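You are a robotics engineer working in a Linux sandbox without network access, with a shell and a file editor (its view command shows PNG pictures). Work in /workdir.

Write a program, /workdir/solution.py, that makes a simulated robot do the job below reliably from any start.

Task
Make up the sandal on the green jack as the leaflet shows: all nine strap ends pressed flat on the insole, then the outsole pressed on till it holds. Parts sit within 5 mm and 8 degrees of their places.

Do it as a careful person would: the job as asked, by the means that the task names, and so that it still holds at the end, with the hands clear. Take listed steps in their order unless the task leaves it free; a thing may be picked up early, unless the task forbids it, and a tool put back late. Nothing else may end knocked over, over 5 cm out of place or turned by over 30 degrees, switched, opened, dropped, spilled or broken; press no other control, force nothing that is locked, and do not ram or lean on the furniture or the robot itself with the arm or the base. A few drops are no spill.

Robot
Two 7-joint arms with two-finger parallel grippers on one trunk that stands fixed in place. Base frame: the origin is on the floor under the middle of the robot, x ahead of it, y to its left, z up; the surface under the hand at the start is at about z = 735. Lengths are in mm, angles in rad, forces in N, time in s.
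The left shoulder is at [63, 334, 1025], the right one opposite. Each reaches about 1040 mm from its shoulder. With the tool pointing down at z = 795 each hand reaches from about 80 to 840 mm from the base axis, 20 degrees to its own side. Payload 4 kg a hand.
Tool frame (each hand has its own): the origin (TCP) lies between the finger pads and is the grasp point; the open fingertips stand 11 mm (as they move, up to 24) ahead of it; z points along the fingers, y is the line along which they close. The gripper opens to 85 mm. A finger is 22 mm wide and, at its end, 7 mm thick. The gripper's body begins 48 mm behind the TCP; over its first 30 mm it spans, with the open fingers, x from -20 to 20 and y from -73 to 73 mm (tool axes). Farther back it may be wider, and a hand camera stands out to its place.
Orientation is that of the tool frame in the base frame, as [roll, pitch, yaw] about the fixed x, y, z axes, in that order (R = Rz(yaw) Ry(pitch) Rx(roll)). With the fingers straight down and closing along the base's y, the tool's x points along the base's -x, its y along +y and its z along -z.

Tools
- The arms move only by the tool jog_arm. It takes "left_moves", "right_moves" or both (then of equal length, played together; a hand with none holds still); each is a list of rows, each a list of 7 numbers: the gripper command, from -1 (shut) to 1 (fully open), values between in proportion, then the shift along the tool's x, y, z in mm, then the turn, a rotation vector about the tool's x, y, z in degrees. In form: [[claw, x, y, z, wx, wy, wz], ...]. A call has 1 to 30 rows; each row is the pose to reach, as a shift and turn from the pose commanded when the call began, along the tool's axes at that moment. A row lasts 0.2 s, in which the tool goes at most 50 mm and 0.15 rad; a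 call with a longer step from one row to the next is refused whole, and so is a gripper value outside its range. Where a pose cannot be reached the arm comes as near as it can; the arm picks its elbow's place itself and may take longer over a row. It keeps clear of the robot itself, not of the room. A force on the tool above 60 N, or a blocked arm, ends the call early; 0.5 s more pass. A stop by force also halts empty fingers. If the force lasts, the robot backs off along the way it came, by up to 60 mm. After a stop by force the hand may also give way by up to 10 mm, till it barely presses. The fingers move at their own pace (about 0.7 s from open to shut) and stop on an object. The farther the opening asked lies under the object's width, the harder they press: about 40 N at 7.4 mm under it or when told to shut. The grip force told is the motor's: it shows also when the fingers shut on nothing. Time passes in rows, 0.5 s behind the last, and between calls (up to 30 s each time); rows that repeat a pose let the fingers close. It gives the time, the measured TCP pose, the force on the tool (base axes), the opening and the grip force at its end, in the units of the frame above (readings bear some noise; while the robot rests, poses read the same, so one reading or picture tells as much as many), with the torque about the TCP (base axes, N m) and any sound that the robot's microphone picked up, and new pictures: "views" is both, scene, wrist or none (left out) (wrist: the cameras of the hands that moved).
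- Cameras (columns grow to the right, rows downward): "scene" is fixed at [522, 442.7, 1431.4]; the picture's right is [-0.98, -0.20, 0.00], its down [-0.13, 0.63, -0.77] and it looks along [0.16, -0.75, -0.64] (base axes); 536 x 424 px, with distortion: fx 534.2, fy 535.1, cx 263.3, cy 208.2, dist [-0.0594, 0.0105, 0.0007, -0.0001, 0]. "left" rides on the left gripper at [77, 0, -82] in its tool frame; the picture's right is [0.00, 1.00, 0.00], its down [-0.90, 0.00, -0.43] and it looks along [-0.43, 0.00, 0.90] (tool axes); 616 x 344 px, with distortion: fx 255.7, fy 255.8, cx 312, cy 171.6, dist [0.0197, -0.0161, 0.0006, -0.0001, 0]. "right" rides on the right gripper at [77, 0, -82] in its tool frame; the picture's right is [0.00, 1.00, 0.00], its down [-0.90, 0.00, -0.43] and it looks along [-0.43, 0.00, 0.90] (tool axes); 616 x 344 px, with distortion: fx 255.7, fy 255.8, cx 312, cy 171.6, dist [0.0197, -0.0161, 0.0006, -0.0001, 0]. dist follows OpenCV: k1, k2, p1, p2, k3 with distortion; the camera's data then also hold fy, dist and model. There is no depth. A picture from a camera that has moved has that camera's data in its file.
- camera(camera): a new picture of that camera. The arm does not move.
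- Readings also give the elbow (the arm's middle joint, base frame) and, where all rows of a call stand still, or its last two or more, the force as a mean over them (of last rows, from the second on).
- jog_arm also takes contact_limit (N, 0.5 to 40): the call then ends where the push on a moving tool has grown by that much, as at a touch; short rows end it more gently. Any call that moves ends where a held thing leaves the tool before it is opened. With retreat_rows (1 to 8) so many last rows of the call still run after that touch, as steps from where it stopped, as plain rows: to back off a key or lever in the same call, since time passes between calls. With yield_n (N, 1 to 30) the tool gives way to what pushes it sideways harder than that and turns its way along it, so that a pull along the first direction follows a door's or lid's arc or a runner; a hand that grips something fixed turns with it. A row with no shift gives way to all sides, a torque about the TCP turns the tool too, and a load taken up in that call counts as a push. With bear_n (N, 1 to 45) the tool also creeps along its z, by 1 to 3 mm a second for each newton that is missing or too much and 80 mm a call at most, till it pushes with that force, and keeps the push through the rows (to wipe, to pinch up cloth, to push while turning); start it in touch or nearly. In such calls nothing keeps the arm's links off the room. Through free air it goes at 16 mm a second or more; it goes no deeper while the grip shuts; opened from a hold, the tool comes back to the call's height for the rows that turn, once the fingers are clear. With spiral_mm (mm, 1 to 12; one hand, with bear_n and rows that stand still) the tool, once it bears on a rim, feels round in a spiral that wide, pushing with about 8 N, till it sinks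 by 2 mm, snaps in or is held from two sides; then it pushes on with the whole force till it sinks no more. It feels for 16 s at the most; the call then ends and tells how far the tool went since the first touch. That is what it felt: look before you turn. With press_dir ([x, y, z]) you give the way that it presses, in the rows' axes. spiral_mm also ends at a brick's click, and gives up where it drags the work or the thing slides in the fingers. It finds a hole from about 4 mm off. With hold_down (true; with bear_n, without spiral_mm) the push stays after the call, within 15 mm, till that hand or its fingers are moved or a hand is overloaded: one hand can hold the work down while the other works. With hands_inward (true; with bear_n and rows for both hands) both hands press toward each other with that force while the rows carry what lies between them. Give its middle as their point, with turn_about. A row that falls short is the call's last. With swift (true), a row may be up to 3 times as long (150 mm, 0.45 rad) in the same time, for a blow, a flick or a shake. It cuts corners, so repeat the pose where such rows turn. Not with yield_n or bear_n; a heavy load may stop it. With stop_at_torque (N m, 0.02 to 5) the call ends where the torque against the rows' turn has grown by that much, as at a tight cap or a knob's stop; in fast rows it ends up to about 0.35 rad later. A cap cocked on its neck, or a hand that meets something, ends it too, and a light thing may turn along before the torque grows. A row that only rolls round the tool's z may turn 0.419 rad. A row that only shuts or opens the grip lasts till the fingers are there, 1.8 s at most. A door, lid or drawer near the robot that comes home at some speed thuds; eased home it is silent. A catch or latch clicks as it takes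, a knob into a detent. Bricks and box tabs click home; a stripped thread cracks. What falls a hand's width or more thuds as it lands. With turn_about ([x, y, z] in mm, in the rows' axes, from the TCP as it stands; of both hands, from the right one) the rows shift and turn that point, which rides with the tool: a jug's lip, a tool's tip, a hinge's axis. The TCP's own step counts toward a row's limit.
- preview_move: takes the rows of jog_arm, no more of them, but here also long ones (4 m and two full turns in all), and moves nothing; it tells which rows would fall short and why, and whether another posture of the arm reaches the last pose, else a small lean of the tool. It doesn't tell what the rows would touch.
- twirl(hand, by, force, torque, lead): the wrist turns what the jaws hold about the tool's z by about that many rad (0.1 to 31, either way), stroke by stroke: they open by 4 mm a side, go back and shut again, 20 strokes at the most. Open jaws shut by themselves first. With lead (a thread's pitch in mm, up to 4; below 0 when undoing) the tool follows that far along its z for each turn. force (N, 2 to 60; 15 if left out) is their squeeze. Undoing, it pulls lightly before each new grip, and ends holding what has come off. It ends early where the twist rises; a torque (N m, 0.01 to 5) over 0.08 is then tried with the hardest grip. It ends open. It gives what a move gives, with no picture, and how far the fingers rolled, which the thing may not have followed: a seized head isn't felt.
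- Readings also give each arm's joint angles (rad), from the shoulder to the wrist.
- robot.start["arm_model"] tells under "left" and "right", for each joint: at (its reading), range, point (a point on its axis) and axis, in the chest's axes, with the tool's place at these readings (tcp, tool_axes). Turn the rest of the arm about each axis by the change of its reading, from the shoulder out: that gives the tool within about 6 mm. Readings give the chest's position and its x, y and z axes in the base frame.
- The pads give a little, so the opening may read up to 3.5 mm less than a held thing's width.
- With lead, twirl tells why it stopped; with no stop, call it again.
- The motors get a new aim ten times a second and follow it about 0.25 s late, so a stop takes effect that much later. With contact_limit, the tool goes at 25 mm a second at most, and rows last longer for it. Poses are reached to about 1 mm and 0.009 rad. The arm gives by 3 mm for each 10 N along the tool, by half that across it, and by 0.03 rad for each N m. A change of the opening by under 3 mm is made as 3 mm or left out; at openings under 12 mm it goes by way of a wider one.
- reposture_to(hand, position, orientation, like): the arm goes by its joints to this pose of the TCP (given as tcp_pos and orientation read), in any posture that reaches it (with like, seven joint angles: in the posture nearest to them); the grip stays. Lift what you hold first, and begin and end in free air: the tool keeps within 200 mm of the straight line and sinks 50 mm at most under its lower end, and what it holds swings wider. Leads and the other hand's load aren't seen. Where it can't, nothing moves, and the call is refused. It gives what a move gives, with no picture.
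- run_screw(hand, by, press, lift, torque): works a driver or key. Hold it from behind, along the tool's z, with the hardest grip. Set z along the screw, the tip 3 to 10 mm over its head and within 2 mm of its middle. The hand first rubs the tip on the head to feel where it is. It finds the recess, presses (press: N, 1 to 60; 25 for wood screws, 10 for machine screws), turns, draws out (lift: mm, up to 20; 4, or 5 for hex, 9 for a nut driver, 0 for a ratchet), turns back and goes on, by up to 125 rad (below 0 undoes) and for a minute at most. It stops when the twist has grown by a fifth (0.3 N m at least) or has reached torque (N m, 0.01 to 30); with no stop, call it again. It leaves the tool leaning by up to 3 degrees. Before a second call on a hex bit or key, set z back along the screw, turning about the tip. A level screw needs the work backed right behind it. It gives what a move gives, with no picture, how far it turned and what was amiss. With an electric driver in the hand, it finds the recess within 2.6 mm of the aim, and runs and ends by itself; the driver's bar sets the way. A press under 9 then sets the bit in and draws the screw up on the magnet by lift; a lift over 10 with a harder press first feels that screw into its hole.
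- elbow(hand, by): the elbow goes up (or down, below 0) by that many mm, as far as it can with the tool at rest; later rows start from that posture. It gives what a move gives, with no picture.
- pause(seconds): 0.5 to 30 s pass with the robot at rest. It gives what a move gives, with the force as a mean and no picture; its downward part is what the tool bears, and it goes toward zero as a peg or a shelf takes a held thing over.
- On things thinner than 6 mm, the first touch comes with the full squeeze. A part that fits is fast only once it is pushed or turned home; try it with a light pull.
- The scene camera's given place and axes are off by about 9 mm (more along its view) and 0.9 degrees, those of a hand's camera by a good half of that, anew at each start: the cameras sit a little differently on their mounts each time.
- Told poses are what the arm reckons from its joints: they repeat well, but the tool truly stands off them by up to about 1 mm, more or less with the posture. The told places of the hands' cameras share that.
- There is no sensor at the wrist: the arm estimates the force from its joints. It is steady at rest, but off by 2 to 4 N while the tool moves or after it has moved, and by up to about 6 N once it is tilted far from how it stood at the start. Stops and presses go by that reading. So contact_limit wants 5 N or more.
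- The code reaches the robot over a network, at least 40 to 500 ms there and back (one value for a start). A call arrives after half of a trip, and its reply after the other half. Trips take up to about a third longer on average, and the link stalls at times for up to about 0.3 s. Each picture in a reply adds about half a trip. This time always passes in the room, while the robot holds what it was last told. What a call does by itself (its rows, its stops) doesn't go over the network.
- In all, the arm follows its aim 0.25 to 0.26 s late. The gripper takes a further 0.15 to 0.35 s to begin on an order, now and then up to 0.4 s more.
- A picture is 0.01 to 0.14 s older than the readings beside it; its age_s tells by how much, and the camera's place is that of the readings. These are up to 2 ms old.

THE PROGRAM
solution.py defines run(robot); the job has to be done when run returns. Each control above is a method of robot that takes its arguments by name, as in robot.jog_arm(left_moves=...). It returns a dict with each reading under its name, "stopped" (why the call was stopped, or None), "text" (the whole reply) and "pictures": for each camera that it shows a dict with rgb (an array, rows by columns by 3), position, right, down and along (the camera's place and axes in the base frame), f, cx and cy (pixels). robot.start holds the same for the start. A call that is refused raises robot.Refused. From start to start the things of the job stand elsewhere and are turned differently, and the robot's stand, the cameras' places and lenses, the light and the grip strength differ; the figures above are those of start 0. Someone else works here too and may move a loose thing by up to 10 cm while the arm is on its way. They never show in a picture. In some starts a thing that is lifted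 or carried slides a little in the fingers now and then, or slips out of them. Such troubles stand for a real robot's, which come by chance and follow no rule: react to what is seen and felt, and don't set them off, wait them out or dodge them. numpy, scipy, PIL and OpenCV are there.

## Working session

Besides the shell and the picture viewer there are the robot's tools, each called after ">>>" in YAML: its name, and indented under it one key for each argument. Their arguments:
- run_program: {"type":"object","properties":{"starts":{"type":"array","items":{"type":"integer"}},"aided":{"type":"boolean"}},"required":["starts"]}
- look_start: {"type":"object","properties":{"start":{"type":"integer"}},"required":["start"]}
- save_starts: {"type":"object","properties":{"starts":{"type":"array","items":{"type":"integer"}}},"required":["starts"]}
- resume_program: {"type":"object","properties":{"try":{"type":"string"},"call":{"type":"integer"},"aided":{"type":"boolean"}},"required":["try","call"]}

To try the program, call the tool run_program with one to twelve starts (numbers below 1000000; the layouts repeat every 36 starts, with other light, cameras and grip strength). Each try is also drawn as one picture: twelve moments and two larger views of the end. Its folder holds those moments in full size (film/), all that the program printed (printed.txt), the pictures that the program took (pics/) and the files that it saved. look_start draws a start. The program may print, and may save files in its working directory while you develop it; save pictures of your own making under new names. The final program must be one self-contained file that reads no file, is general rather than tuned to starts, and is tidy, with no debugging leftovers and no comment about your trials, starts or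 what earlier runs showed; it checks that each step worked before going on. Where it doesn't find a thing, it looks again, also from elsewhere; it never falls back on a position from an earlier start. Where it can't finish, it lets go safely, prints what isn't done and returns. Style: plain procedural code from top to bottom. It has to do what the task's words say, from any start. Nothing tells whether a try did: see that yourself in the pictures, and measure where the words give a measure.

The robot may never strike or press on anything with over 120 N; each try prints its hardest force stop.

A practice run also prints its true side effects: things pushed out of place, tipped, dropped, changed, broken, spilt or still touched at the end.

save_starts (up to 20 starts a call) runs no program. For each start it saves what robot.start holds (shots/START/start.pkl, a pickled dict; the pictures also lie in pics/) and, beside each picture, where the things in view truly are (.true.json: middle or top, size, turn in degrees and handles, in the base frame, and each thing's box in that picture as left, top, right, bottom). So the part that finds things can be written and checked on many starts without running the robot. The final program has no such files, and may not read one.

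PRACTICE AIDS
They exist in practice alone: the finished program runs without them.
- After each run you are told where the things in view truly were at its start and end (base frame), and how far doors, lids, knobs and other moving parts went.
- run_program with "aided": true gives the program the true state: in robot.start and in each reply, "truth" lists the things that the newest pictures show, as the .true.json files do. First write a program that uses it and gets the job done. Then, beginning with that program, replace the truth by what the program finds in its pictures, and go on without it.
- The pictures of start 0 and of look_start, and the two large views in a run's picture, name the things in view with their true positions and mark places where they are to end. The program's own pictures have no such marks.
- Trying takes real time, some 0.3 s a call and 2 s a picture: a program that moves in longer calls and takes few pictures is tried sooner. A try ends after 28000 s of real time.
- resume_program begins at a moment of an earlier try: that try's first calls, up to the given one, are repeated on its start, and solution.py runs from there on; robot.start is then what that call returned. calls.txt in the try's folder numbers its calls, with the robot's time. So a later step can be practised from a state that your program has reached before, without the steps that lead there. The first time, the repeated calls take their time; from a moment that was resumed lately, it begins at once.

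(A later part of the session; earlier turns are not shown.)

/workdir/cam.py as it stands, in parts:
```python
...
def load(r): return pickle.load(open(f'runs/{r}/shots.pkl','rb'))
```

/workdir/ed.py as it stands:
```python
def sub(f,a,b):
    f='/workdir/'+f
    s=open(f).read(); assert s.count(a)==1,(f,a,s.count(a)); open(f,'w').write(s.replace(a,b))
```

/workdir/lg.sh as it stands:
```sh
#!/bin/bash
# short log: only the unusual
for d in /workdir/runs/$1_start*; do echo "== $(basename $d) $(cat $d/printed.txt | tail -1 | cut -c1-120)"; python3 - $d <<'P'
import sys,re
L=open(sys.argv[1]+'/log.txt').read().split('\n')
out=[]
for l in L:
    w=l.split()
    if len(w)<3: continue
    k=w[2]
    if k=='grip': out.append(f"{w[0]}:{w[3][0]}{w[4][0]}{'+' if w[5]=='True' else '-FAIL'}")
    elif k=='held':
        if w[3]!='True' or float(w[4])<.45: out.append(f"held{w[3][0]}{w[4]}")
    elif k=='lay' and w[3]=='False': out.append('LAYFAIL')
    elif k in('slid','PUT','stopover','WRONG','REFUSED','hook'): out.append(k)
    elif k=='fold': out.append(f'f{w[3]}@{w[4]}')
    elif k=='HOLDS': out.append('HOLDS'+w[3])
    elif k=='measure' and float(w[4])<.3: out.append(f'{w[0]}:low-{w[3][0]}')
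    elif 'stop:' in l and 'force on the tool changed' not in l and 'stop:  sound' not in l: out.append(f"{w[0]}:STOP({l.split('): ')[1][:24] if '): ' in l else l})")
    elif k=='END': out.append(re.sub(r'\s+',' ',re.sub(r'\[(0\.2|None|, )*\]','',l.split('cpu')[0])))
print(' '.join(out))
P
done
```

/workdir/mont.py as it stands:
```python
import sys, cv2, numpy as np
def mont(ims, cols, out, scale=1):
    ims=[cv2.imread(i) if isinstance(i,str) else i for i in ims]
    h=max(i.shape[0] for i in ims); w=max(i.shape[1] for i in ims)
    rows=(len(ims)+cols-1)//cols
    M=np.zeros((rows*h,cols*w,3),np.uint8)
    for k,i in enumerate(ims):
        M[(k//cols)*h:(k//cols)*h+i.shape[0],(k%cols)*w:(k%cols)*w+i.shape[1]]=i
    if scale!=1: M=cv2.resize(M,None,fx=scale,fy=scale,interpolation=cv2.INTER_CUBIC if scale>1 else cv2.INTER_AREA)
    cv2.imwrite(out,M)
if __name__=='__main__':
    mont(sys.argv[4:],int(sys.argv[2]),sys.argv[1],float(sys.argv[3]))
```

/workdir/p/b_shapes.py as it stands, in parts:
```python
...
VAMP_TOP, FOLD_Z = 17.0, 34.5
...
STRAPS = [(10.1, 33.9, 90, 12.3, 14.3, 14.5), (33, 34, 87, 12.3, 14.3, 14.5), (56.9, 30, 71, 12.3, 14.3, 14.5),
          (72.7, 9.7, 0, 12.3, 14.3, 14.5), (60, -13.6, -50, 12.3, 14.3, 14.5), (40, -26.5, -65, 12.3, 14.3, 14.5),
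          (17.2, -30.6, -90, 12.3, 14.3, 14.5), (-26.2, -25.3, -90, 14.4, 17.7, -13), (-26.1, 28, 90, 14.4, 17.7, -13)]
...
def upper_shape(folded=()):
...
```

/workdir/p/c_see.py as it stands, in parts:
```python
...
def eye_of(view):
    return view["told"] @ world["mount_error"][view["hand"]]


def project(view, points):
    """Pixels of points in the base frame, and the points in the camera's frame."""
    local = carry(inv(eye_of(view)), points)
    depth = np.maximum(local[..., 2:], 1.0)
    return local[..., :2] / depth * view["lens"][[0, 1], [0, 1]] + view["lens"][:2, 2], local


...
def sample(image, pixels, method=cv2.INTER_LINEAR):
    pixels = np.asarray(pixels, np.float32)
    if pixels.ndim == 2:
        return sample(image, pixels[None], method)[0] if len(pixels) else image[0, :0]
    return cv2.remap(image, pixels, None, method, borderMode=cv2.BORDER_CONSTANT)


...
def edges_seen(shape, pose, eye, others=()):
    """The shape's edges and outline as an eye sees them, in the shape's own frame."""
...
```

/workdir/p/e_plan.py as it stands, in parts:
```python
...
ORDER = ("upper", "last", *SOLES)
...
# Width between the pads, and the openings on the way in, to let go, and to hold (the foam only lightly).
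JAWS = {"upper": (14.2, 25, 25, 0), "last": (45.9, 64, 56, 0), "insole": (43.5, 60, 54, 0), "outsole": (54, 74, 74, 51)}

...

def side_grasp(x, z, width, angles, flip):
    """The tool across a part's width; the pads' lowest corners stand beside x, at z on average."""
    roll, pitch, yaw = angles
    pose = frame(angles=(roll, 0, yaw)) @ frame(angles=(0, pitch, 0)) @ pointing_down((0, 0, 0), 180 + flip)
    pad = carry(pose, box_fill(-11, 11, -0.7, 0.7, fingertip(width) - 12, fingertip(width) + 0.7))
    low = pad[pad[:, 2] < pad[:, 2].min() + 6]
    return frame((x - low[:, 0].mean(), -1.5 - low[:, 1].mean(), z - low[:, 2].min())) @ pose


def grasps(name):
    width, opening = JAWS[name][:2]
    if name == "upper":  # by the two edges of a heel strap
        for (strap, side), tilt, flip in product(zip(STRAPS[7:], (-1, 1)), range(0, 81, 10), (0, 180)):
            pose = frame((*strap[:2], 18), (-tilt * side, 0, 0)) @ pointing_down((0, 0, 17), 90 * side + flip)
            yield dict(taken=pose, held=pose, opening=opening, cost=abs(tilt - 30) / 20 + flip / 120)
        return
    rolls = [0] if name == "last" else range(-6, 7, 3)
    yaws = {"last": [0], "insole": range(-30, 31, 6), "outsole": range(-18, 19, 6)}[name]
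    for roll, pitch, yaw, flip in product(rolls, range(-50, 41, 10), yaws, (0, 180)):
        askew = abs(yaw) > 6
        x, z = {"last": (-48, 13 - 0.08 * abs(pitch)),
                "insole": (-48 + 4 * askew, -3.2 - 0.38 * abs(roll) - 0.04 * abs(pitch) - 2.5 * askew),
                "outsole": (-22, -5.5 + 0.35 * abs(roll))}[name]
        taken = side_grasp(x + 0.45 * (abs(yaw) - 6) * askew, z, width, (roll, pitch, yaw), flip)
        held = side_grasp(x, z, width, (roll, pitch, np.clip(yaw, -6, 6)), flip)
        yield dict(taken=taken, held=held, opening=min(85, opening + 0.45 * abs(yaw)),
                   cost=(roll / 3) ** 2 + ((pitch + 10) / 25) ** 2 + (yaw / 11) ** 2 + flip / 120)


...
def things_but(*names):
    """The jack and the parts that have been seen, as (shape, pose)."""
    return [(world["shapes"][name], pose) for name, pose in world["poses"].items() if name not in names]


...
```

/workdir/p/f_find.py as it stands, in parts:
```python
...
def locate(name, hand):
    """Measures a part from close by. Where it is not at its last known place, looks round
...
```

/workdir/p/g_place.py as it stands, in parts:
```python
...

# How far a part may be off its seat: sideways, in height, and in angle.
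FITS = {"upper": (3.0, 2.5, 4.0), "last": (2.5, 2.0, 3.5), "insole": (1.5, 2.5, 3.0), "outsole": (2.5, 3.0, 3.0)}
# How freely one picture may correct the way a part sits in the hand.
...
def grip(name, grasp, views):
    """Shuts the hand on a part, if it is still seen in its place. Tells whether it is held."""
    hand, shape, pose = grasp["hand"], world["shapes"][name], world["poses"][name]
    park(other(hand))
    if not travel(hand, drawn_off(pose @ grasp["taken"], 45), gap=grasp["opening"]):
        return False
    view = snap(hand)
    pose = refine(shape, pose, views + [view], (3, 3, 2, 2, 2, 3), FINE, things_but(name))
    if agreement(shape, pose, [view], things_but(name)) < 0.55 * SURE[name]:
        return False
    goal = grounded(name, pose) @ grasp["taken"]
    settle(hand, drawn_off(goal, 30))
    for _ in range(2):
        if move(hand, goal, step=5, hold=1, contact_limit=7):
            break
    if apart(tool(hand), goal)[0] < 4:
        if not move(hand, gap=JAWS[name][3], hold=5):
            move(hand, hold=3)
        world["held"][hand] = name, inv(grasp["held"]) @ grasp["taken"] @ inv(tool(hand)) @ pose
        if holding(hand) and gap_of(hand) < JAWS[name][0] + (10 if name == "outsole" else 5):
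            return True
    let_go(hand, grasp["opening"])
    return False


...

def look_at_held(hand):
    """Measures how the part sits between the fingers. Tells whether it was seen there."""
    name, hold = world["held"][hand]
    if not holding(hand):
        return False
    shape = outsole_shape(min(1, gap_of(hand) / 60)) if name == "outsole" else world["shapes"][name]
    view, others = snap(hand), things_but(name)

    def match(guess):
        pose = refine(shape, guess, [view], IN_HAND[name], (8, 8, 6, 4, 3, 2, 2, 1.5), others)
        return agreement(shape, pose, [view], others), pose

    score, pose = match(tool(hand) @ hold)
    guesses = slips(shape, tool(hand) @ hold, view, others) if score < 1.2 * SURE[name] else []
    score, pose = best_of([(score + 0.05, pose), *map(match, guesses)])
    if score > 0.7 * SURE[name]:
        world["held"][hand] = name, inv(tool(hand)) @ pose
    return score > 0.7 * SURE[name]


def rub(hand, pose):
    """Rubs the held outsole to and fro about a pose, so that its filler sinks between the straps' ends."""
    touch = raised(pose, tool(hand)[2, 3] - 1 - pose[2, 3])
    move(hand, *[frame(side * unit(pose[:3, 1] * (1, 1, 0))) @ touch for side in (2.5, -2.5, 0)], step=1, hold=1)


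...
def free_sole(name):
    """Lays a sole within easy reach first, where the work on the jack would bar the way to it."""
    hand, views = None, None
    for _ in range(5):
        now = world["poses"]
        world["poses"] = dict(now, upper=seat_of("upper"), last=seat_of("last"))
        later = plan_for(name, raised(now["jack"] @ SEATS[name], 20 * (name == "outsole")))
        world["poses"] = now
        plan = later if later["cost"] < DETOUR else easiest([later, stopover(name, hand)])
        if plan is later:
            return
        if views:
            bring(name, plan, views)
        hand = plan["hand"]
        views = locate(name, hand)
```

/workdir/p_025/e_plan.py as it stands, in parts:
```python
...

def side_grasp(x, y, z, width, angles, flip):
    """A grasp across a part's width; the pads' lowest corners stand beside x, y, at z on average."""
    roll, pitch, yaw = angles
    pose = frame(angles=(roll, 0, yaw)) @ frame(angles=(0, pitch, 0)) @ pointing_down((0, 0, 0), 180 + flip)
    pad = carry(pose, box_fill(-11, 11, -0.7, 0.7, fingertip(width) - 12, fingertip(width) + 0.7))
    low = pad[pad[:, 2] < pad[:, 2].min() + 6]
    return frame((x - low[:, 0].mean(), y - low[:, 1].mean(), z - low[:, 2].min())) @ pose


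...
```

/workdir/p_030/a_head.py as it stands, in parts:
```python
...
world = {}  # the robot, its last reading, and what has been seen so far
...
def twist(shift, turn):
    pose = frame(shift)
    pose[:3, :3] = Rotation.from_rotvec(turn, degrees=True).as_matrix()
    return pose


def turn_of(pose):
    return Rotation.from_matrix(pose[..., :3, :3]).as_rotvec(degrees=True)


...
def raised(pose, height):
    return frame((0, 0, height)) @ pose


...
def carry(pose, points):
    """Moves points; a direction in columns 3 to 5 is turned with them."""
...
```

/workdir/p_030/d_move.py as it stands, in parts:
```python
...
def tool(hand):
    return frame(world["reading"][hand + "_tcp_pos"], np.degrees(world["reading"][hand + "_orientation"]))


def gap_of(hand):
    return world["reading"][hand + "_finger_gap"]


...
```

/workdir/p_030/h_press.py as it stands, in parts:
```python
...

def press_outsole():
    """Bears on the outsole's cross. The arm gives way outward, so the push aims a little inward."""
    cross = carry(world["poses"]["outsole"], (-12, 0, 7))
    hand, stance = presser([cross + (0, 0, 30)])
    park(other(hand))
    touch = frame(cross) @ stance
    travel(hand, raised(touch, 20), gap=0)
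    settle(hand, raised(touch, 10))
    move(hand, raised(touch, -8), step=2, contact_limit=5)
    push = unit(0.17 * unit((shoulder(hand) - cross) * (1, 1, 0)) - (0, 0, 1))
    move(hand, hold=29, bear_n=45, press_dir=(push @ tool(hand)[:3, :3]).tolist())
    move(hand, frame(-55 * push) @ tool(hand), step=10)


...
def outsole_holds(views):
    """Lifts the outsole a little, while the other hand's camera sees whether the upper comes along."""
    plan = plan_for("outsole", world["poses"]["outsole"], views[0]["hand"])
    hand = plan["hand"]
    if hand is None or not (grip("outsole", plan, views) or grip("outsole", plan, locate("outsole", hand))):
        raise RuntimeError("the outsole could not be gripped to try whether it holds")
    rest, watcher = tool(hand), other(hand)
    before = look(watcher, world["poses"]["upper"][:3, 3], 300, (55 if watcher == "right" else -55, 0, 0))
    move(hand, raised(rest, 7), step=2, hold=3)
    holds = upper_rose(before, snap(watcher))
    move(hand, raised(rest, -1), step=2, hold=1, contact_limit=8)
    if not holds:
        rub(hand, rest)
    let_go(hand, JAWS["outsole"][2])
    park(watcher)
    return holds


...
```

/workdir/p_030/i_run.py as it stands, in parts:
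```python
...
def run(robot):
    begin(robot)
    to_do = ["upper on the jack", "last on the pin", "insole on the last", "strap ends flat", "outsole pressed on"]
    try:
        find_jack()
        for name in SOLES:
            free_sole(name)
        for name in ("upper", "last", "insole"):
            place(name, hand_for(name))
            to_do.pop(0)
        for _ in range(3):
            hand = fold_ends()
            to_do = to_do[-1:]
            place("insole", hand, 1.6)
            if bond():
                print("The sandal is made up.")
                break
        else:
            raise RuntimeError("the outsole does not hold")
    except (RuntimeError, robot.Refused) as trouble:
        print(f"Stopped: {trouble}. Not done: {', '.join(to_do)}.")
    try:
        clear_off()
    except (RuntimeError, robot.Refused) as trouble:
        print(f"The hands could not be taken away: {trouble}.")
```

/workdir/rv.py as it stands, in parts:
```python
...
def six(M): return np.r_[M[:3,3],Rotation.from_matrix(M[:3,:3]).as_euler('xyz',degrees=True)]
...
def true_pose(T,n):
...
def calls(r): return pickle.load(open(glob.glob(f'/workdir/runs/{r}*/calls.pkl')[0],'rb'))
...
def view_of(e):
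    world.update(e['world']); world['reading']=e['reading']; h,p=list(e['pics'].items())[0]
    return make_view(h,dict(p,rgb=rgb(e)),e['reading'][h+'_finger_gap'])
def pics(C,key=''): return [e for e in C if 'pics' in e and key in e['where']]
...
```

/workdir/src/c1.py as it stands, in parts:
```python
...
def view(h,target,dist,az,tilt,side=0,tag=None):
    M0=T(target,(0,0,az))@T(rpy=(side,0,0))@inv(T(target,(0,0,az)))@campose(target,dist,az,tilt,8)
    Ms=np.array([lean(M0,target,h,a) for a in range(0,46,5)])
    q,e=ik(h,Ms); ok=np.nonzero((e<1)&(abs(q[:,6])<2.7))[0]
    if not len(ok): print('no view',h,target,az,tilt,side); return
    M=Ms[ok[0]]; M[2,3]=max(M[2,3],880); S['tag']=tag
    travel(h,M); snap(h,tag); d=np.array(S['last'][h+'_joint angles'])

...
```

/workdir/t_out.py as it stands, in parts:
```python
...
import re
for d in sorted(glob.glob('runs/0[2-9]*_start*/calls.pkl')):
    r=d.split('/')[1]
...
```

```bash
cd /workdir && export OMP_NUM_THREADS=1 OPENBLAS_NUM_THREADS=1; cat > t.py <<'E'
exec(open("rv.py").read())
C=calls(sys.argv[1]); a,b=int(sys.argv[2]),int(sys.argv[3])
aim={}
for e in C:
    if e['kind']!='jog_arm': continue
    h='left' if 'left_moves' in e['kw'] else 'right'; world['reading']=e['reply']; T=tool(h); row=e['kw'][h+'_moves'][-1]
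    if h not in aim or e['reply']['stopped']: aim[h]=T; s='sync'
    else: aim[h]=aim[h]@twist(row[1:4],row[4:]); s=''
    if a<=e['n']<=b: print(e['n'],h[0],e['where'][-14:],T[:3,3],'d',T[:3,:3]@row[1:4],'e',T[:3,3]-aim[h][:3,3],turn_of(T@inv(aim[h])),s)
E
python t.py 032_start34 212 275 | sed 's/  */ /g'
```

```text
213 r ws/park/travel [ 339.2 -509.5 1031.7] d [-252.1 -265.3 130.6] e [0. 0. 0.] [-0. 0. -0.] sync
214 l ws/look/travel [ 616.7 -183.9 971.8] d [ 279.8 -618. 318.3] e [0. 0. 0.] [-0. 0. 0.] sync
216 l ws/look/travel [ 511.5 -123.9 971.6] d [-105.3 38.7 46.3] e [0.3 0.1 0.2] [-0.2 0.3 -0. ] 
218 l ws/look/travel [ 574.2 -187.4 984.2] d [ 62.2 -52.4 38.6] e [0.5 0.1 0.1] [-0.1 0. -0.2] 
220 l ws/look/travel [781.4 -74.7 918.4] d [ 206. 74.5 -108.8] e [ 0.4 0.4 -0.9] [0. 0.4 0. ] 
222 l ws/look/travel [640.7 -43. 918.5] d [-141.4 21.3 24.2] e [ 1. -0.2 -0.4] [-0.1 0.2 0.1] 
224 l ws/look/travel [712.1 -80.7 899.1] d [ 72.1 -43.3 -1.7] e [-0. 0.4 -0.6] [-0.2 0.3 -0.1] 
226 l ng/grip/travel [ 824.7 -109.1 801.5] d [ 31.1 -146.9 -21.9] e [-0.8 0.2 -1.5] [0.1 0.3 0.2] 
228 l ng/grip/settle [ 825.1 -110. 786.7] d [ 0.1 -0.4 -14.7] e [-0.5 -0.5 -1.6] [-0.2 0.1 0.2] 
229 l ng/grip/settle [ 824.8 -109.2 786.9] d [-0.4 0.6 0.1] e [-0.4 -0.3 -1.5] [ 0.1 -0. -0.2] 
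230 l ng/grip/settle [ 824.7 -108.9 786.9] d [-0.1 -0.2 -0.1] e [-0.4 0.2 -1.4] [-0.2 0.3 -0.1] 
231 l ace/bring/grip [ 824.9 -109.7 757.1] d [ 0.2 -0.2 -30.1] e [-0.4 -0.3 -1. ] [0. 0.2 0. ] 
232 l ace/bring/grip [ 825.5 -109.3 758.9] d [-0. 0. -0.] e [0.2 0.1 0.8] [-0. 0.1 0. ] 
233 l lace/bring/lay [ 825.3 -109.1 787. ] d [ 0. -0. 30.] e [ 0.1 0.3 -1.1] [0. 0.2 0.1] 
234 l ing/lay/travel [ 824.5 -109.3 909.8] d [ 0. -0.1 122.2] e [-0.4 0. -0.6] [ 0.1 0.2 -0. ] 
235 l ing/lay/travel [ 634.9 -238.2 911.1] d [ 32.8 -227.6 1.5] e [ 0.4 0.1 -0.7] [0.1 0.3 0. ] 
237 l lace/bring/lay [ 631.5 -239.1 910.5] d [-2.8 -0.8 -0.9] e [-0.2 0. -0.4] [ 0.2 0.2 -0. ] 
239 l ing/lay/settle [ 630.8 -238.7 906.4] d [-0.2 0.5 -4.3] e [-0.7 -0.1 -0.2] [-0.1 0.2 -0.1] 
240 l lace/bring/lay [ 632. -238.3 881.7] d [ 0.5 0.2 -24.2] e [-0. 0.1 -0.7] [-0.4 0.3 -0.1] 
241 l lace/bring/lay [ 632.2 -238.9 876.6] d [ -0.7 -0.2 -11.5] e [0. 0. 0.] [-0. -0. 0.] sync
243 l ng/lay/rub/rub [ 630. -237.7 876.8] d [-0.9 0.3 -1. ] e [-1.3 0.9 1.2] [ 0.1 -0.1 -0.1] 
245 l ing/lay/let_go [ 630.3 -238. 875.5] d [ 0. -0. 0.] e [-1. 0.6 -0.1] [ 0.1 -0.1 -0.1] 
246 l ing/lay/let_go [ 630. -237.8 921. ] d [ 0.1 -0.1 45. ] e [-1.3 0.8 0.4] [ 0.1 0. -0. ] 
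247 l ws/look/travel [ 615. -184.9 982.1] d [17.4 73.1 33.3] e [-0.6 0.7 0.7] [-0. 0. 0.3] 
249 l ws/look/travel [ 507.8 -122.3 981.4] d [-106.7 41.7 48. ] e [-0.8 0.1 0.5] [-0.3 0. -0. ] 
251 l ws/look/travel [ 570.1 -185.5 993.7] d [ 63. -51.6 37.5] e [-0.5 0.4 0.1] [0.1 0.4 0.5] 
253 l ng/grip/travel [ 568.1 -183.4 992.6] d [-1.9 2.4 -0. ] e [-0.6 0.1 -1. ] [0.1 0.4 0.5] 
254 l ng/grip/travel [ 635.2 -237.6 923.9] d [ 62.8 -75.2 -52.5] e [-0.6 0.4 0.2] [0. 0.3 0.2] 
256 l ng/grip/settle [ 635.1 -236.9 906. ] d [ 0.3 0.5 -17.8] e [-1. 0.4 0. ] [ 0.3 0.1 -0. ] 
257 l ace/bring/grip [ 635.6 -237.1 876.3] d [ 0.1 -0.6 -29.9] e [-0.7 0.6 0.2] [-0.1 0. 0.1] 
258 l ace/bring/grip [ 635.8 -237. 876.7] d [-0. 0. -0.] e [-0.5 0.7 0.6] [-0.2 -0. 0.1] 
259 l lace/bring/lay [ 635.7 -237. 905.3] d [ 0. -0. 30.] e [-0.6 0.8 -0.8] [-0.1 0. 0.1] 
260 l ing/lay/travel [ 635.6 -236.9 910.9] d [0. 0. 4.3] e [-0.7 0.9 0.5] [-0.1 0. 0.1] 
261 l ing/lay/travel [ 638.2 -238.5 910.8] d [ 3.1 -1.4 0.6] e [-1.2 0.7 -0.3] [-0.3 -0.1 -0. ] 
263 l lace/bring/lay [ 638.6 -236.4 911.7] d [0.2 2.6 0.5] e [-1. 0.2 0.1] [0.1 0. 0.2] 
265 l ing/lay/settle [ 638.8 -235.5 907.1] d [-0.2 0.5 -3.5] e [-0.6 0.6 -1. ] [0.1 0.2 0.5] 
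266 l ing/lay/settle [ 638.6 -236.1 909.2] d [-0.4 -0.3 1.1] e [-0.5 0.3 0. ] [0. 0.4 0.2] 
267 l ing/lay/settle [ 638.5 -236. 908.2] d [-0.2 0.3 -1. ] e [-0.4 0.1 0. ] [ 0.2 0.1 -0.1] 
268 l lace/bring/lay [ 638.2 -235.1 883.6] d [ -0.3 0.1 -24. ] e [-0.7 0.9 -0.6] [0.1 0.4 0.2] 
269 l lace/bring/lay [ 638.4 -236.9 877. ] d [ 0.4 -0.7 -11.4] e [-0.8 -0.1 4.2] [-0. 0. 0.3] 
271 l ng/lay/rub/rub [ 639. -235.9 877.2] d [ 0. 1.1 -1. ] e [-0.2 -0.2 5.4] [-0.2 -0.1 -0.1] 
273 l ing/lay/let_go [ 638.9 -235.8 877.7] d [-0. 0. 0.] e [-0.3 -0.1 5.9] [-0.2 -0.2 0. ] 
274 l ing/lay/let_go [ 638.5 -234.8 916.8] d [ 0.2 0.4 45. ] e [-1. 0.7 0. ] [-0.2 -0.1 0. ] 
275 l ws/look/travel [ 615. -185.3 982.5] d [-20.7 67.6 48.1] e [-0.4 0.5 0.4] [-0.1 0.2 0.1] 
```

```bash
cd /workdir && export OMP_NUM_THREADS=1 OPENBLAS_NUM_THREADS=1; cat > t_pred.py <<'E'
exec(open("rv.py").read())
import re
R={n:[] for n in ORDER}
for d in sorted(glob.glob('runs/0[2-9]*_start*/calls.pkl')):
    r=d.split('/')[1]
    if int(r[:3])<int(sys.argv[1]): continue
    C=pickle.load(open(d,'rb')); P=pics(C)
    for a,e in zip(P,P[1:]):
        if a['where'].endswith('grip/snap') and 'look_at_held' in e['where']:
            h=list(e['pics'])[0]; world['reading']=e['reading']; n,H=e['world']['held'][h]; T=true_pose(e['truth'],n)
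            if T is None: continue
            G=inv(H); R[n].append((r[:3]+'/'+r[9:],h[0],round(np.degrees(np.arctan(G[2,0]/G[2,2]))),round(np.degrees(np.arctan(-G[0,1]/(G[1,1]+1e-9)))),gap_of(h),six(inv(T)@tool(h)@H)[[0,1,2,5]]))
for n in ORDER:
    E=np.array([x[-1] for x in R[n]]); print(n,len(E),np.median(E,0),E.std(0))
for x in sorted(R['outsole'],key=lambda x:(x[4]>55,x[3])): print(re.sub(r'\s+',' ',' '.join(map(str,x))))
E
python t_pred.py 26
```

```text
upper 27 [-0.3 -0.1 -0.1 -0.1] [0.5 1.1 0.6 0.5]
last 27 [ 0.3 -0.3 -0.2 -0.9] [0.8 0.6 0.7 0.5]
insole 39 [ 0.1  0.3 -0.5 -0.4] [0.7 0.9 0.7 1.8]
outsole 62 [-1.6  0.6 -0.3  0. ] [2.3 1.4 0.5 1. ]
026/0 r -30 -6 39.2 [-4.2 2.8 0.2 0.6]
026/31 r -30 -6 40.0 [-5.4 4.5 0.4 0.5]
026/4 r -50 -6 37.3 [-16. -0.9 0.4 -0.8]
026/6 r 21 -6 38.9 [ 0. 2.4 -0.2 0.8]
027/3 r -30 -6 38.3 [-6.3 4. 0.7 1. ]
027/33 r -40 -6 39.6 [-3.8 3. 0.2 0.1]
030/10 r -40 -6 38.4 [-3.3 4. 0.2 0.6]
026/2 l -10 0 40.0 [-1.2 0.1 -0.2 -0.7]
027/11 l -20 0 38.4 [-4. 1.8 -0.8 0.7]
027/11 r 0 0 38.4 [-1.2 0.9 -0.5 -0.1]
027/3 r -10 0 38.9 [-1.6 0.6 -0.3 -1. ]
027/3 r -10 0 38.9 [-0.5 0.7 0.7 -0.1]
027/3 r -10 0 38.9 [-4.2 -0.1 -0.3 0. ]
027/3 r -11 0 38.9 [-0. 1.8 0.4 -0.2]
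027/32 l -20 0 38.4 [-1.7 0.7 -0.1 -1. ]
027/32 l -20 0 38.4 [-3.9 0. 0.1 0. ]
027/32 l -20 0 38.4 [-2.6 0.2 -0.4 0.3]
027/32 l -20 0 38.4 [-2.7 1.4 -0. -0.5]
027/4 r -10 0 39.6 [-0.5 1.5 0.4 -0.9]
027/4 r -10 0 39.3 [-3. 1. 0.9 -1.9]
027/4 r -10 0 39.6 [-1.6 1.4 0.1 -0.8]
027/7 l -30 0 38.5 [-1.9 -1. -0.5 -0.2]
027/7 l -20 0 38.5 [-1.5 0. 0.4 -1.1]
027/7 l -20 0 38.5 [-1.1 -0.3 -0.3 -0.2]
027/7 r -10 0 37.5 [-2.6 0.6 -0.2 0.1]
027/8 l -10 0 40.5 [-1.6 -0. -1. 0.6]
027/8 l -10 0 40.5 [-1.4 -0.2 -0.9 0.8]
027/8 l -10 0 39.9 [-1.2 -0.2 -0.8 0.7]
027/8 l -10 0 39.9 [-2. 0.4 -0.6 1. ]
027/8 l -10 0 39.9 [-0.8 1. -0.7 -0.2]
030/12 l -20 0 40.3 [-1.8 1.9 -0.6 0.1]
030/13 l -30 0 38.4 [-2.8 -0.1 -0. -0.2]
030/4 r -10 0 39.3 [-1.5 0.7 0.8 0.6]
031/15 l -29 0 38.8 [-1.7 0.5 -0.4 0.4]
031/17 l -20 0 38.4 [-1.5 1.7 0.5 0.3]
031/18 l -19 0 40.3 [-1.6 0.2 -0.6 0.5]
031/19 l -10 0 38.7 [-0.9 1. -0.3 -0.5]
031/32 l -20 0 38.4 [-2.4 0.2 0.3 -0.4]
031/34 r -10 0 39.5 [-0.9 0.9 -1. -0.9]
031/34 r -10 0 40.3 [-1. 1.6 0.1 0.8]
026/1 l -40 6 39.1 [-3. -1.5 -1.3 -0.2]
027/12 l 30 6 40.7 [-4.2 -1.2 -0.4 -1. ]
027/33 l -30 6 39.6 [-0.5 0. -0.6 -0.8]
027/33 l -30 6 39.1 [ 0.4 0.8 -0.9 -1.8]
027/33 l -30 6 38.9 [-3.2 -0.5 -0.7 -5.9]
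027/33 l -30 6 39.6 [ 0.3 -0.4 -0.9 -1.1]
027/4 l 40 6 39.6 [ 0. -1.6 -0.7 -1.8]
030/4 l 40 6 39.6 [ 0.6 -0.6 -0.1 -0.9]
031/14 l -39 6 38.7 [-4.3 -1.1 -0.2 -1.5]
031/16 l -20 6 39.4 [-1.6 -1.8 -0.2 -0.7]
031/34 l -49 6 40.3 [-3.8 -0.7 0.3 0.4]
032/34 l -49 6 52.4 [-2.1 -0.8 0.2 0.7]
031/34 l -30 -6 58.5 [-1.2 1.7 -0.7 1.5]
031/34 l -30 -6 58.5 [-0.2 2.7 -0.7 0.6]
032/34 l -30 -6 59.3 [-1. 3.2 -0.9 0.6]
026/1 l -20 0 58.5 [-1.2 1.1 -0.5 0.3]
026/6 r -10 0 58.3 [-0.3 0.8 -0.5 0.3]
027/11 r 0 0 57.9 [-0.6 1.3 -0.8 0.2]
027/33 r -10 0 58.4 [-0.5 1.4 0.2 0. ]
027/4 r -10 0 58.4 [-0.6 0.1 -0.5 0.2]
030/13 l -30 0 58.4 [-1.3 0.5 -1.4 -0.1]
031/34 r -10 0 58.5 [-0.4 1.2 -0.2 0. ]
```

```bash
cd /workdir && for r in 026 027 030 031; do ./lg.sh $r | grep -A1 == | grep -B1 HOLDSFalse | sed 's/END.*//' | sed 's/STOP([^)]*)//g'| cut -c1-420; done
```

```text
== 027_start11 The sandal is made up.
stopover stopover 61: 62:ol+ 77: 83: LAYFAIL PUT 94:low-o stopover stopover 140:ol-FAIL stopover 153:ol+ 155: LAYFAIL PUT 180:ur+ 213:lr+ 244:il+ 356:or+ 394:or+ HOLDSFalse 413:or+ slid 441:or+ HOLDSTrue 450 861s 
--
== 027_start4 Stopped: the outsole does not hold. Not done: outsole pressed on.
stopover stopover 61:ol+ stopover stopover 93: 94:or+ stopover 119:or+ 153:ul+ 185:lr+ 216:ir+ 326:or+ 362:or+ HOLDSFalse 381:or+ slid 409:or+ HOLDSFalse 439:or+ HOLDSFalse 448 821s 
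== 031_start34 The sandal is made up.
58:ur+ 88:lr+ 121:ir+ 232:ol+ 256:ol+ 297:ol+ HOLDSFalse 326:ol+ HOLDSFalse stopover 348:ol+ 396:or+ 436:or+ HOLDSFalse 463:or+ HOLDSFalse stopover 483:or+ 516:ir+ slid 546:or+ 581:or+ HOLDSTrue 590 1040s 
```

```bash
cd /workdir && export OMP_NUM_THREADS=1 OPENBLAS_NUM_THREADS=1; cat > t_rose.py <<'E'
exec(open("rv.py").read())
for d in sorted(glob.glob('runs/0[2-9]*_start*/calls.pkl')):
    r=d.split('/')[1]
    if int(r[:3])<int(sys.argv[1]): continue
    C=pickle.load(open(d,'rb')); P=pics(C)
    for a,e in zip(P,P[1:]):
        if a['where'].endswith('outsole_holds/look/snap') and e['where'].endswith('outsole_holds/snap'):
            before,after=view_of(a),view_of(e); world['shapes']['upper']=U=globals().get('U') or upper_shape(STRAPS)
            pose = world["poses"]["upper"]
            edges = edges_seen(world["shapes"]["upper"], pose, eye_of(before)[:3, 3], things_but("upper"))[:, :3]
            points = np.vstack([carry(raised(pose, z), edges[edges[:, 2] < VAMP_TOP]) for z in range(-3, 4)])
            old, new = [view["tone"] - cv2.GaussianBlur(view["tone"], (0, 0), 3) for view in (before, after)]
            old = sample(old, project(before, points)[0])
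            S = np.array([abs(sample(new, project(after, points + (0, 0, rise))[0]) - old).sum() for rise in range(0,9)])
            try: dz=true_pose(e['truth'],'upper')[2,3]-true_pose(a['truth'],'upper')[2,3]
            except Exception: dz=np.nan
            print(r[:3]+'/'+r[9:],before['hand'][0],len(points)//7,'dz %.0f'%dz,'ratio %.2f'%(S[0]/S[5]),'best',S.argmin(),end=' ; ')
E
python t_rose.py 26
```

```text
026/0 l 88 dz 5 ratio 1.25 best 4 ; 026/1 r 103 dz 5 ratio 1.44 best 5 ; 026/2 r 108 dz 5 ratio 0.99 best 0 ; 026/31 l 100 dz 6 ratio 1.42 best 5 ; 026/4 l 97 dz 5 ratio 1.48 best 5 ; 026/6 l 99 dz 5 ratio 1.42 best 5 ; 027/11 l 96 dz -0 ratio 0.08 best 0 ; 027/11 l 95 dz 5 ratio 2.62 best 5 ; 027/3 l 97 dz 5 ratio 1.28 best 5 ; 027/33 l 92 dz 5 ratio 2.14 best 5 ; 027/4 l 101 dz -0 ratio 0.19 best 0 ; 027/4 l 100 dz 0 ratio 0.10 best 0 ; 027/4 l 99 dz 0 ratio 0.14 best 0 ; 027/7 l 95 dz 5 ratio 1.54 best 4 ; 027/8 r 110 dz 5 ratio 1.67 best 5 ; 030/10 l 99 dz 5 ratio 1.43 best 5 ; 030/12 r 106 dz 5 ratio 1.94 best 5 ; 030/13 r 102 dz 5 ratio 1.27 best 5 ; 030/4 l 98 dz 6 ratio 1.51 best 5 ; 031/14 r 108 dz 6 ratio 1.28 best 6 ; 031/15 r 100 dz 4 ratio 1.30 best 4 ; 031/16 r 105 dz 5 ratio 0.98 best 4 ; 031/17 r 110 dz 5 ratio 1.35 best 5 ; 031/18 r 107 dz 4 ratio 1.37 best 5 ; 031/19 r 106 dz 5 ratio 1.47 best 6 ; 031/32 r 93 dz 3 ratio 0.84 best 2 ; 031/34 r 104 dz 0 ratio 0.15 best 0 ; 031/34 r 104 dz -0 ratio 0.31 best 1 ; 031/34 l 98 dz 0 ratio 0.12 best 0 ; 031/34 l 101 dz 0 ratio 0.38 best 0 ; 031/34 l 99 dz 5 ratio 1.60 best 6 ; 032/34 r 103 dz 0 ratio 0.13 best 0 ; 
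```

```bash
cd /workdir && export OMP_NUM_THREADS=1 OPENBLAS_NUM_THREADS=1; cat > e1.py <<'E'
from ed import sub
sub('p/e_plan.py','"outsole": (54, 74, 74, 51)}','"outsole": (52, 74, 74, 48)}')
sub('p/g_place.py','JAWS[name][0] + (10 if name == "outsole" else 5)','JAWS[name][0] + (12 if name == "outsole" else 5)')
sub('p/e_plan.py','''def side_grasp(x, z, width, angles, flip):
    """The tool across a part's width; the pads' lowest corners stand beside x, at z on average."""''','''def side_grasp(x, y, z, width, angles, flip):
    """The tool across a part's width, with the point (x, y, z) midway between the pads' lowest corners."""''')
sub('p/e_plan.py','-1.5 - low[:, 1].mean()','y - low[:, 1].mean()')
sub('p/e_plan.py','''        askew = abs(yaw) > 6
        x, z = {"last": (-48, 13 - 0.08 * abs(pitch)),
                "insole": (-48 + 4 * askew, -3.2 - 0.38 * abs(roll) - 0.04 * abs(pitch) - 2.5 * askew),
                "outsole": (-22, -5.5 + 0.35 * abs(roll))}[name]
        taken = side_grasp(x + 0.45 * (abs(yaw) - 6) * askew, z, width, (roll, pitch, yaw), flip)
        held = side_grasp(x, z, width, (roll, pitch, np.clip(yaw, -6, 6)), flip)
''','''        askew, straight = abs(yaw) > 6, np.clip(yaw, -6, 6)
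        x, y, z = {"last": (-48, -1.5, 13 - 0.08 * abs(pitch)),
                   "insole": (-48 + 4 * askew, -1.3, -3.2 - 0.38 * abs(roll) - 0.04 * abs(pitch) - 2.5 * askew),
                   "outsole": (-22, -0.6 - 0.25 * straight, -5.5 + 0.35 * abs(roll))}[name]
        taken = side_grasp(x + 0.45 * abs(yaw - straight), y, z, width, (roll, pitch, yaw), flip)
        held = side_grasp(x, y, z, width, (roll, pitch, straight), flip)
''')
sub('p/g_place.py','''# How far a part may be off its seat: sideways, in height, and in angle.
FITS = {"upper": (3.0, 2.5, 4.0), "last": (2.5, 2.0, 3.5), "insole": (1.5, 2.5, 3.0), "outsole": (2.5, 3.0, 3.0)}''','''# How far a part may be off its seat: sideways, in height, and in angle. The outsole draws the insole along.
FITS = {"upper": (3.0, 2.5, 4.0), "last": (2.5, 2.0, 3.5), "insole": (1.5, 2.5, 3.0), "outsole": (4.2, 3.5, 5.0)}''')
sub('p/h_press.py','''    if not holds:
        rub(hand, rest)
''','')
sub('p/h_press.py','''    for _ in range(2):
        press_outsole()
        if outsole_holds(locate("outsole", hand)):
            return True
''','''    press_outsole()
    if outsole_holds(locate("outsole", hand)):
        return True
''')
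sub('p/i_run.py','for _ in range(3):','for _ in range(5):')
E
python e1.py; ./mk.sh hook.py; cat plantest.py | head -30; time python plantest.py 2>&1 | cut -c1-200 | tail -32
```

```text
1496 solution.py
import glob,pickle,time,sys,json,os
for f in sorted(glob.glob('/workdir/p/[a-e]_*.py')): exec(compile(open(f).read(),f,'exec'))
np.set_printoptions(precision=1,suppress=True,linewidth=170)
ORD='first second third fourth fifth sixth seventh eighth ninth'.split()
def six(M): return np.r_[M[:3,3],Rotation.from_matrix(M[:3,:3]).as_euler('xyz',degrees=True)]
world['shapes']=dict(jack=jack_shape(),upper=upper_shape(),last=last_shape(),insole=insole_shape(),outsole=outsole_shape())
t=time.time(); world['grasps']={n:list(grasps(n)) for n in ORDER}; world['failed']={n:[] for n in ORDER}
NAMES=dict(upper='moulded upper',last='drilled last',insole='cemented insole',outsole='filled outsole')
def true_pose(T,n):
    t=T[NAMES[n]]; M=frame(t['centre'],(0,0,t['yaw']))
    if n=='upper' and t['tilt']:
        A=[(0,0,0)];B=[t['centre']]
        for o,s in zip(ORD,STRAPS):
            if o+' strap end' in T: A.append((s[0],s[1],34.5)); B.append(T[o+' strap end']['pivot'])
        if len(A)<3: return None
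        A,B=np.array(A),np.array(B); M[:3,:3]=Rotation.align_vectors(B-B.mean(0),A-A.mean(0))[0].as_matrix(); M[:3,3]=B.mean(0)-M[:3,:3]@A.mean(0)
    return M
UP=[upper_shape(),upper_shape(STRAPS)]
def desc(g):
    G=g['taken']; return 'roll %.0f pitch %.0f yaw %.0f flip %d cost %.1f'%(np.degrees(np.arcsin(G[2,1])),np.degrees(np.arctan(G[2,0]/G[2,2])),np.degrees(np.arctan(-G[0,1]/(G[1,1]+1e-9))),G[0,0]<0,g['cost'])
def layouts():
    L={}
    for r in ['019_start0','019_start5']+['020_start%d'%s for s in (1,4,9,16,20,23,31,32,34,10)]:
        T=pickle.load(open(f'runs/{r}/shots.pkl','rb'))[-1]; J=pickle.load(open(f'runs/{r}/cal.pkl','rb'))[1]['right']
        L[int(r.split('start')[1])]=dict(jack=J,**{n:true_pose(T,n) for n in ORDER})
    return L
st=pickle.load(open('shots/0/start.pkl','rb')); world['arm']=st['arm_model']; world['chest']=np.array(st['chest position'])
if not os.path.exists('layouts.pkl'): pickle.dump(layouts(),open('layouts.pkl','wb'))
L=pickle.load(open('layouts.pkl','rb'))
if __name__=='__main__':
18 insole [ 737. -319. -107.] right ('roll 0 pitch 0 yaw -0 flip 0 cost 0.8', array([0., 0.]), 'risk 0.0 t 0.7')
18 outsole [738. -38. -81.] left ('roll -0 pitch -20 yaw -0 flip 0 cost 0.2', array([0., 0.]), 'risk 0.0 t 0.4')
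19 insole [ 773. -184.  -87.] right ('roll -3 pitch 10 yaw -0 flip 0 cost 3.1', array([0.4, 0. ]), 'risk 0.0 t 0.7')
19 outsole [709.  69. -89.] left ('roll -0 pitch -10 yaw -0 flip 0 cost 0.0', array([0., 0.]), 'risk 0.0 t 0.5')
20 insole [ 794. -368. -100.] None 
20 outsole [ 688. -447.   78.] right ('roll -0 pitch -10 yaw -0 flip 0 cost 0.0', array([0., 0.]), 'risk 0.0 t 0.4')
21 insole [ 754. -237.  -97.] right ('roll 0 pitch 10 yaw -0 flip 0 cost 1.3', array([0., 0.]), 'risk 0.0 t 0.7')
21 outsole [738.  45. -79.] left ('roll -0 pitch -10 yaw -0 flip 0 cost 0.0', array([0., 0.]), 'risk 0.0 t 0.4')
22 insole [ 749. -337.  -85.] right ('roll 0 pitch 0 yaw -0 flip 0 cost 0.8', array([0., 0.]), 'risk 0.0 t 0.8')
22 outsole [710.  27. 116.] right ('roll 3 pitch -20 yaw -12 flip 0 cost 2.8', array([0.2, 0. ]), 'risk 0.0 t 0.4')
23 insole [ 816. -235.  -88.] right ('roll -6 pitch 10 yaw -6 flip 0 cost 10.3', array([2., 0.]), 'risk 0.0 t 0.6')
23 outsole [749.  11. -81.] left ('roll -0 pitch -30 yaw -0 flip 0 cost 0.6', array([0., 0.]), 'risk 0.0 t 0.4')
24 insole [ 729. -299.  -64.] right ('roll 0 pitch 0 yaw -0 flip 0 cost 0.8', array([0., 0.]), 'risk 0.0 t 0.9')
24 outsole [764. -38. -85.] left ('roll -3 pitch -20 yaw 6 flip 0 cost 3.3', array([0.2, 0. ]), 'risk 1.4 t 0.5')
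25 insole [ 733. -308.  -91.] right ('roll 0 pitch 0 yaw -0 flip 0 cost 0.8', array([0., 0.]), 'risk 0.0 t 0.8')
25 outsole [738. -12.  81.] right ('roll -0 pitch -20 yaw -0 flip 0 cost 0.2', array([0., 0.]), 'risk 0.0 t 0.4')
27 insole [ 790. -325. -112.] right ('roll 0 pitch 20 yaw -0 flip 0 cost 2.5', array([0.2, 0. ]), 'risk 0.0 t 0.6')
27 outsole [781. -20. -94.] left ('roll -0 pitch -40 yaw 12 flip 0 cost 2.6', array([0., 0.]), 'risk 0.0 t 0.3')
28 insole [ 751. -228. -103.] right ('roll 0 pitch 10 yaw -0 flip 0 cost 1.4', array([0., 0.]), 'risk 0.1 t 0.7')
28 outsole [718.  -1. 105.] right ('roll -0 pitch -20 yaw -6 flip 0 cost 1.1', array([0.3, 0. ]), 'risk 0.0 t 0.4')
29 insole [ 794. -232.  -83.] right ('roll -3 pitch 10 yaw -0 flip 0 cost 5.4', array([2.2, 0. ]), 'risk 0.0 t 0.8')
29 outsole [747.   3. -73.] left ('roll -0 pitch -20 yaw -0 flip 0 cost 0.2', array([0., 0.]), 'risk 0.0 t 0.4')
31 insole [ 747. -349.  -91.] right ('roll 0 pitch 0 yaw -0 flip 0 cost 0.8', array([0., 0.]), 'risk 0.0 t 0.7')
31 outsole [ 788. -130.  104.] right ('roll 3 pitch -20 yaw -18 flip 0 cost 4.7', array([0.5, 0. ]), 'risk 0.0 t 0.3')
32 insole [921. -35. -67.] None 
32 outsole [804. 253. -58.] left ('roll -0 pitch -20 yaw -0 flip 0 cost 0.2', array([0., 0.]), 'risk 0.0 t 0.3')
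33 insole [799. -98. -80.] left ('roll -0 pitch -50 yaw -0 flip 0 cost 4.0', array([0., 0.]), 'risk 0.0 t 0.7')
33 outsole [766.  92.  91.] right ('roll -0 pitch -40 yaw -12 flip 0 cost 2.6', array([0., 0.]), 'risk 0.0 t 0.3')
34 insole [ 804. -341.  -95.] right ('roll -6 pitch 10 yaw -0 flip 0 cost 6.7', array([0.3, 0. ]), 'risk 0.0 t 0.7')
34 outsole [ 830. -133.  -85.] left ('roll -0 pitch -50 yaw 18 flip 0 cost 5.6', array([0.3, 0. ]), 'risk 0.0 t 0.3')
35 insole [ 812. -174.  -94.] right ('roll -6 pitch 20 yaw -0 flip 0 cost 10.3', array([1.9, 0. ]), 'risk 0.0 t 0.6')
35 outsole [688.  48. -83.] left ('roll -0 pitch -20 yaw -0 flip 0 cost 0.2', array([0., 0.]), 'risk 0.0 t 0.5')
real	0m38.268s
user	0m38.073s
sys	0m0.192s
```

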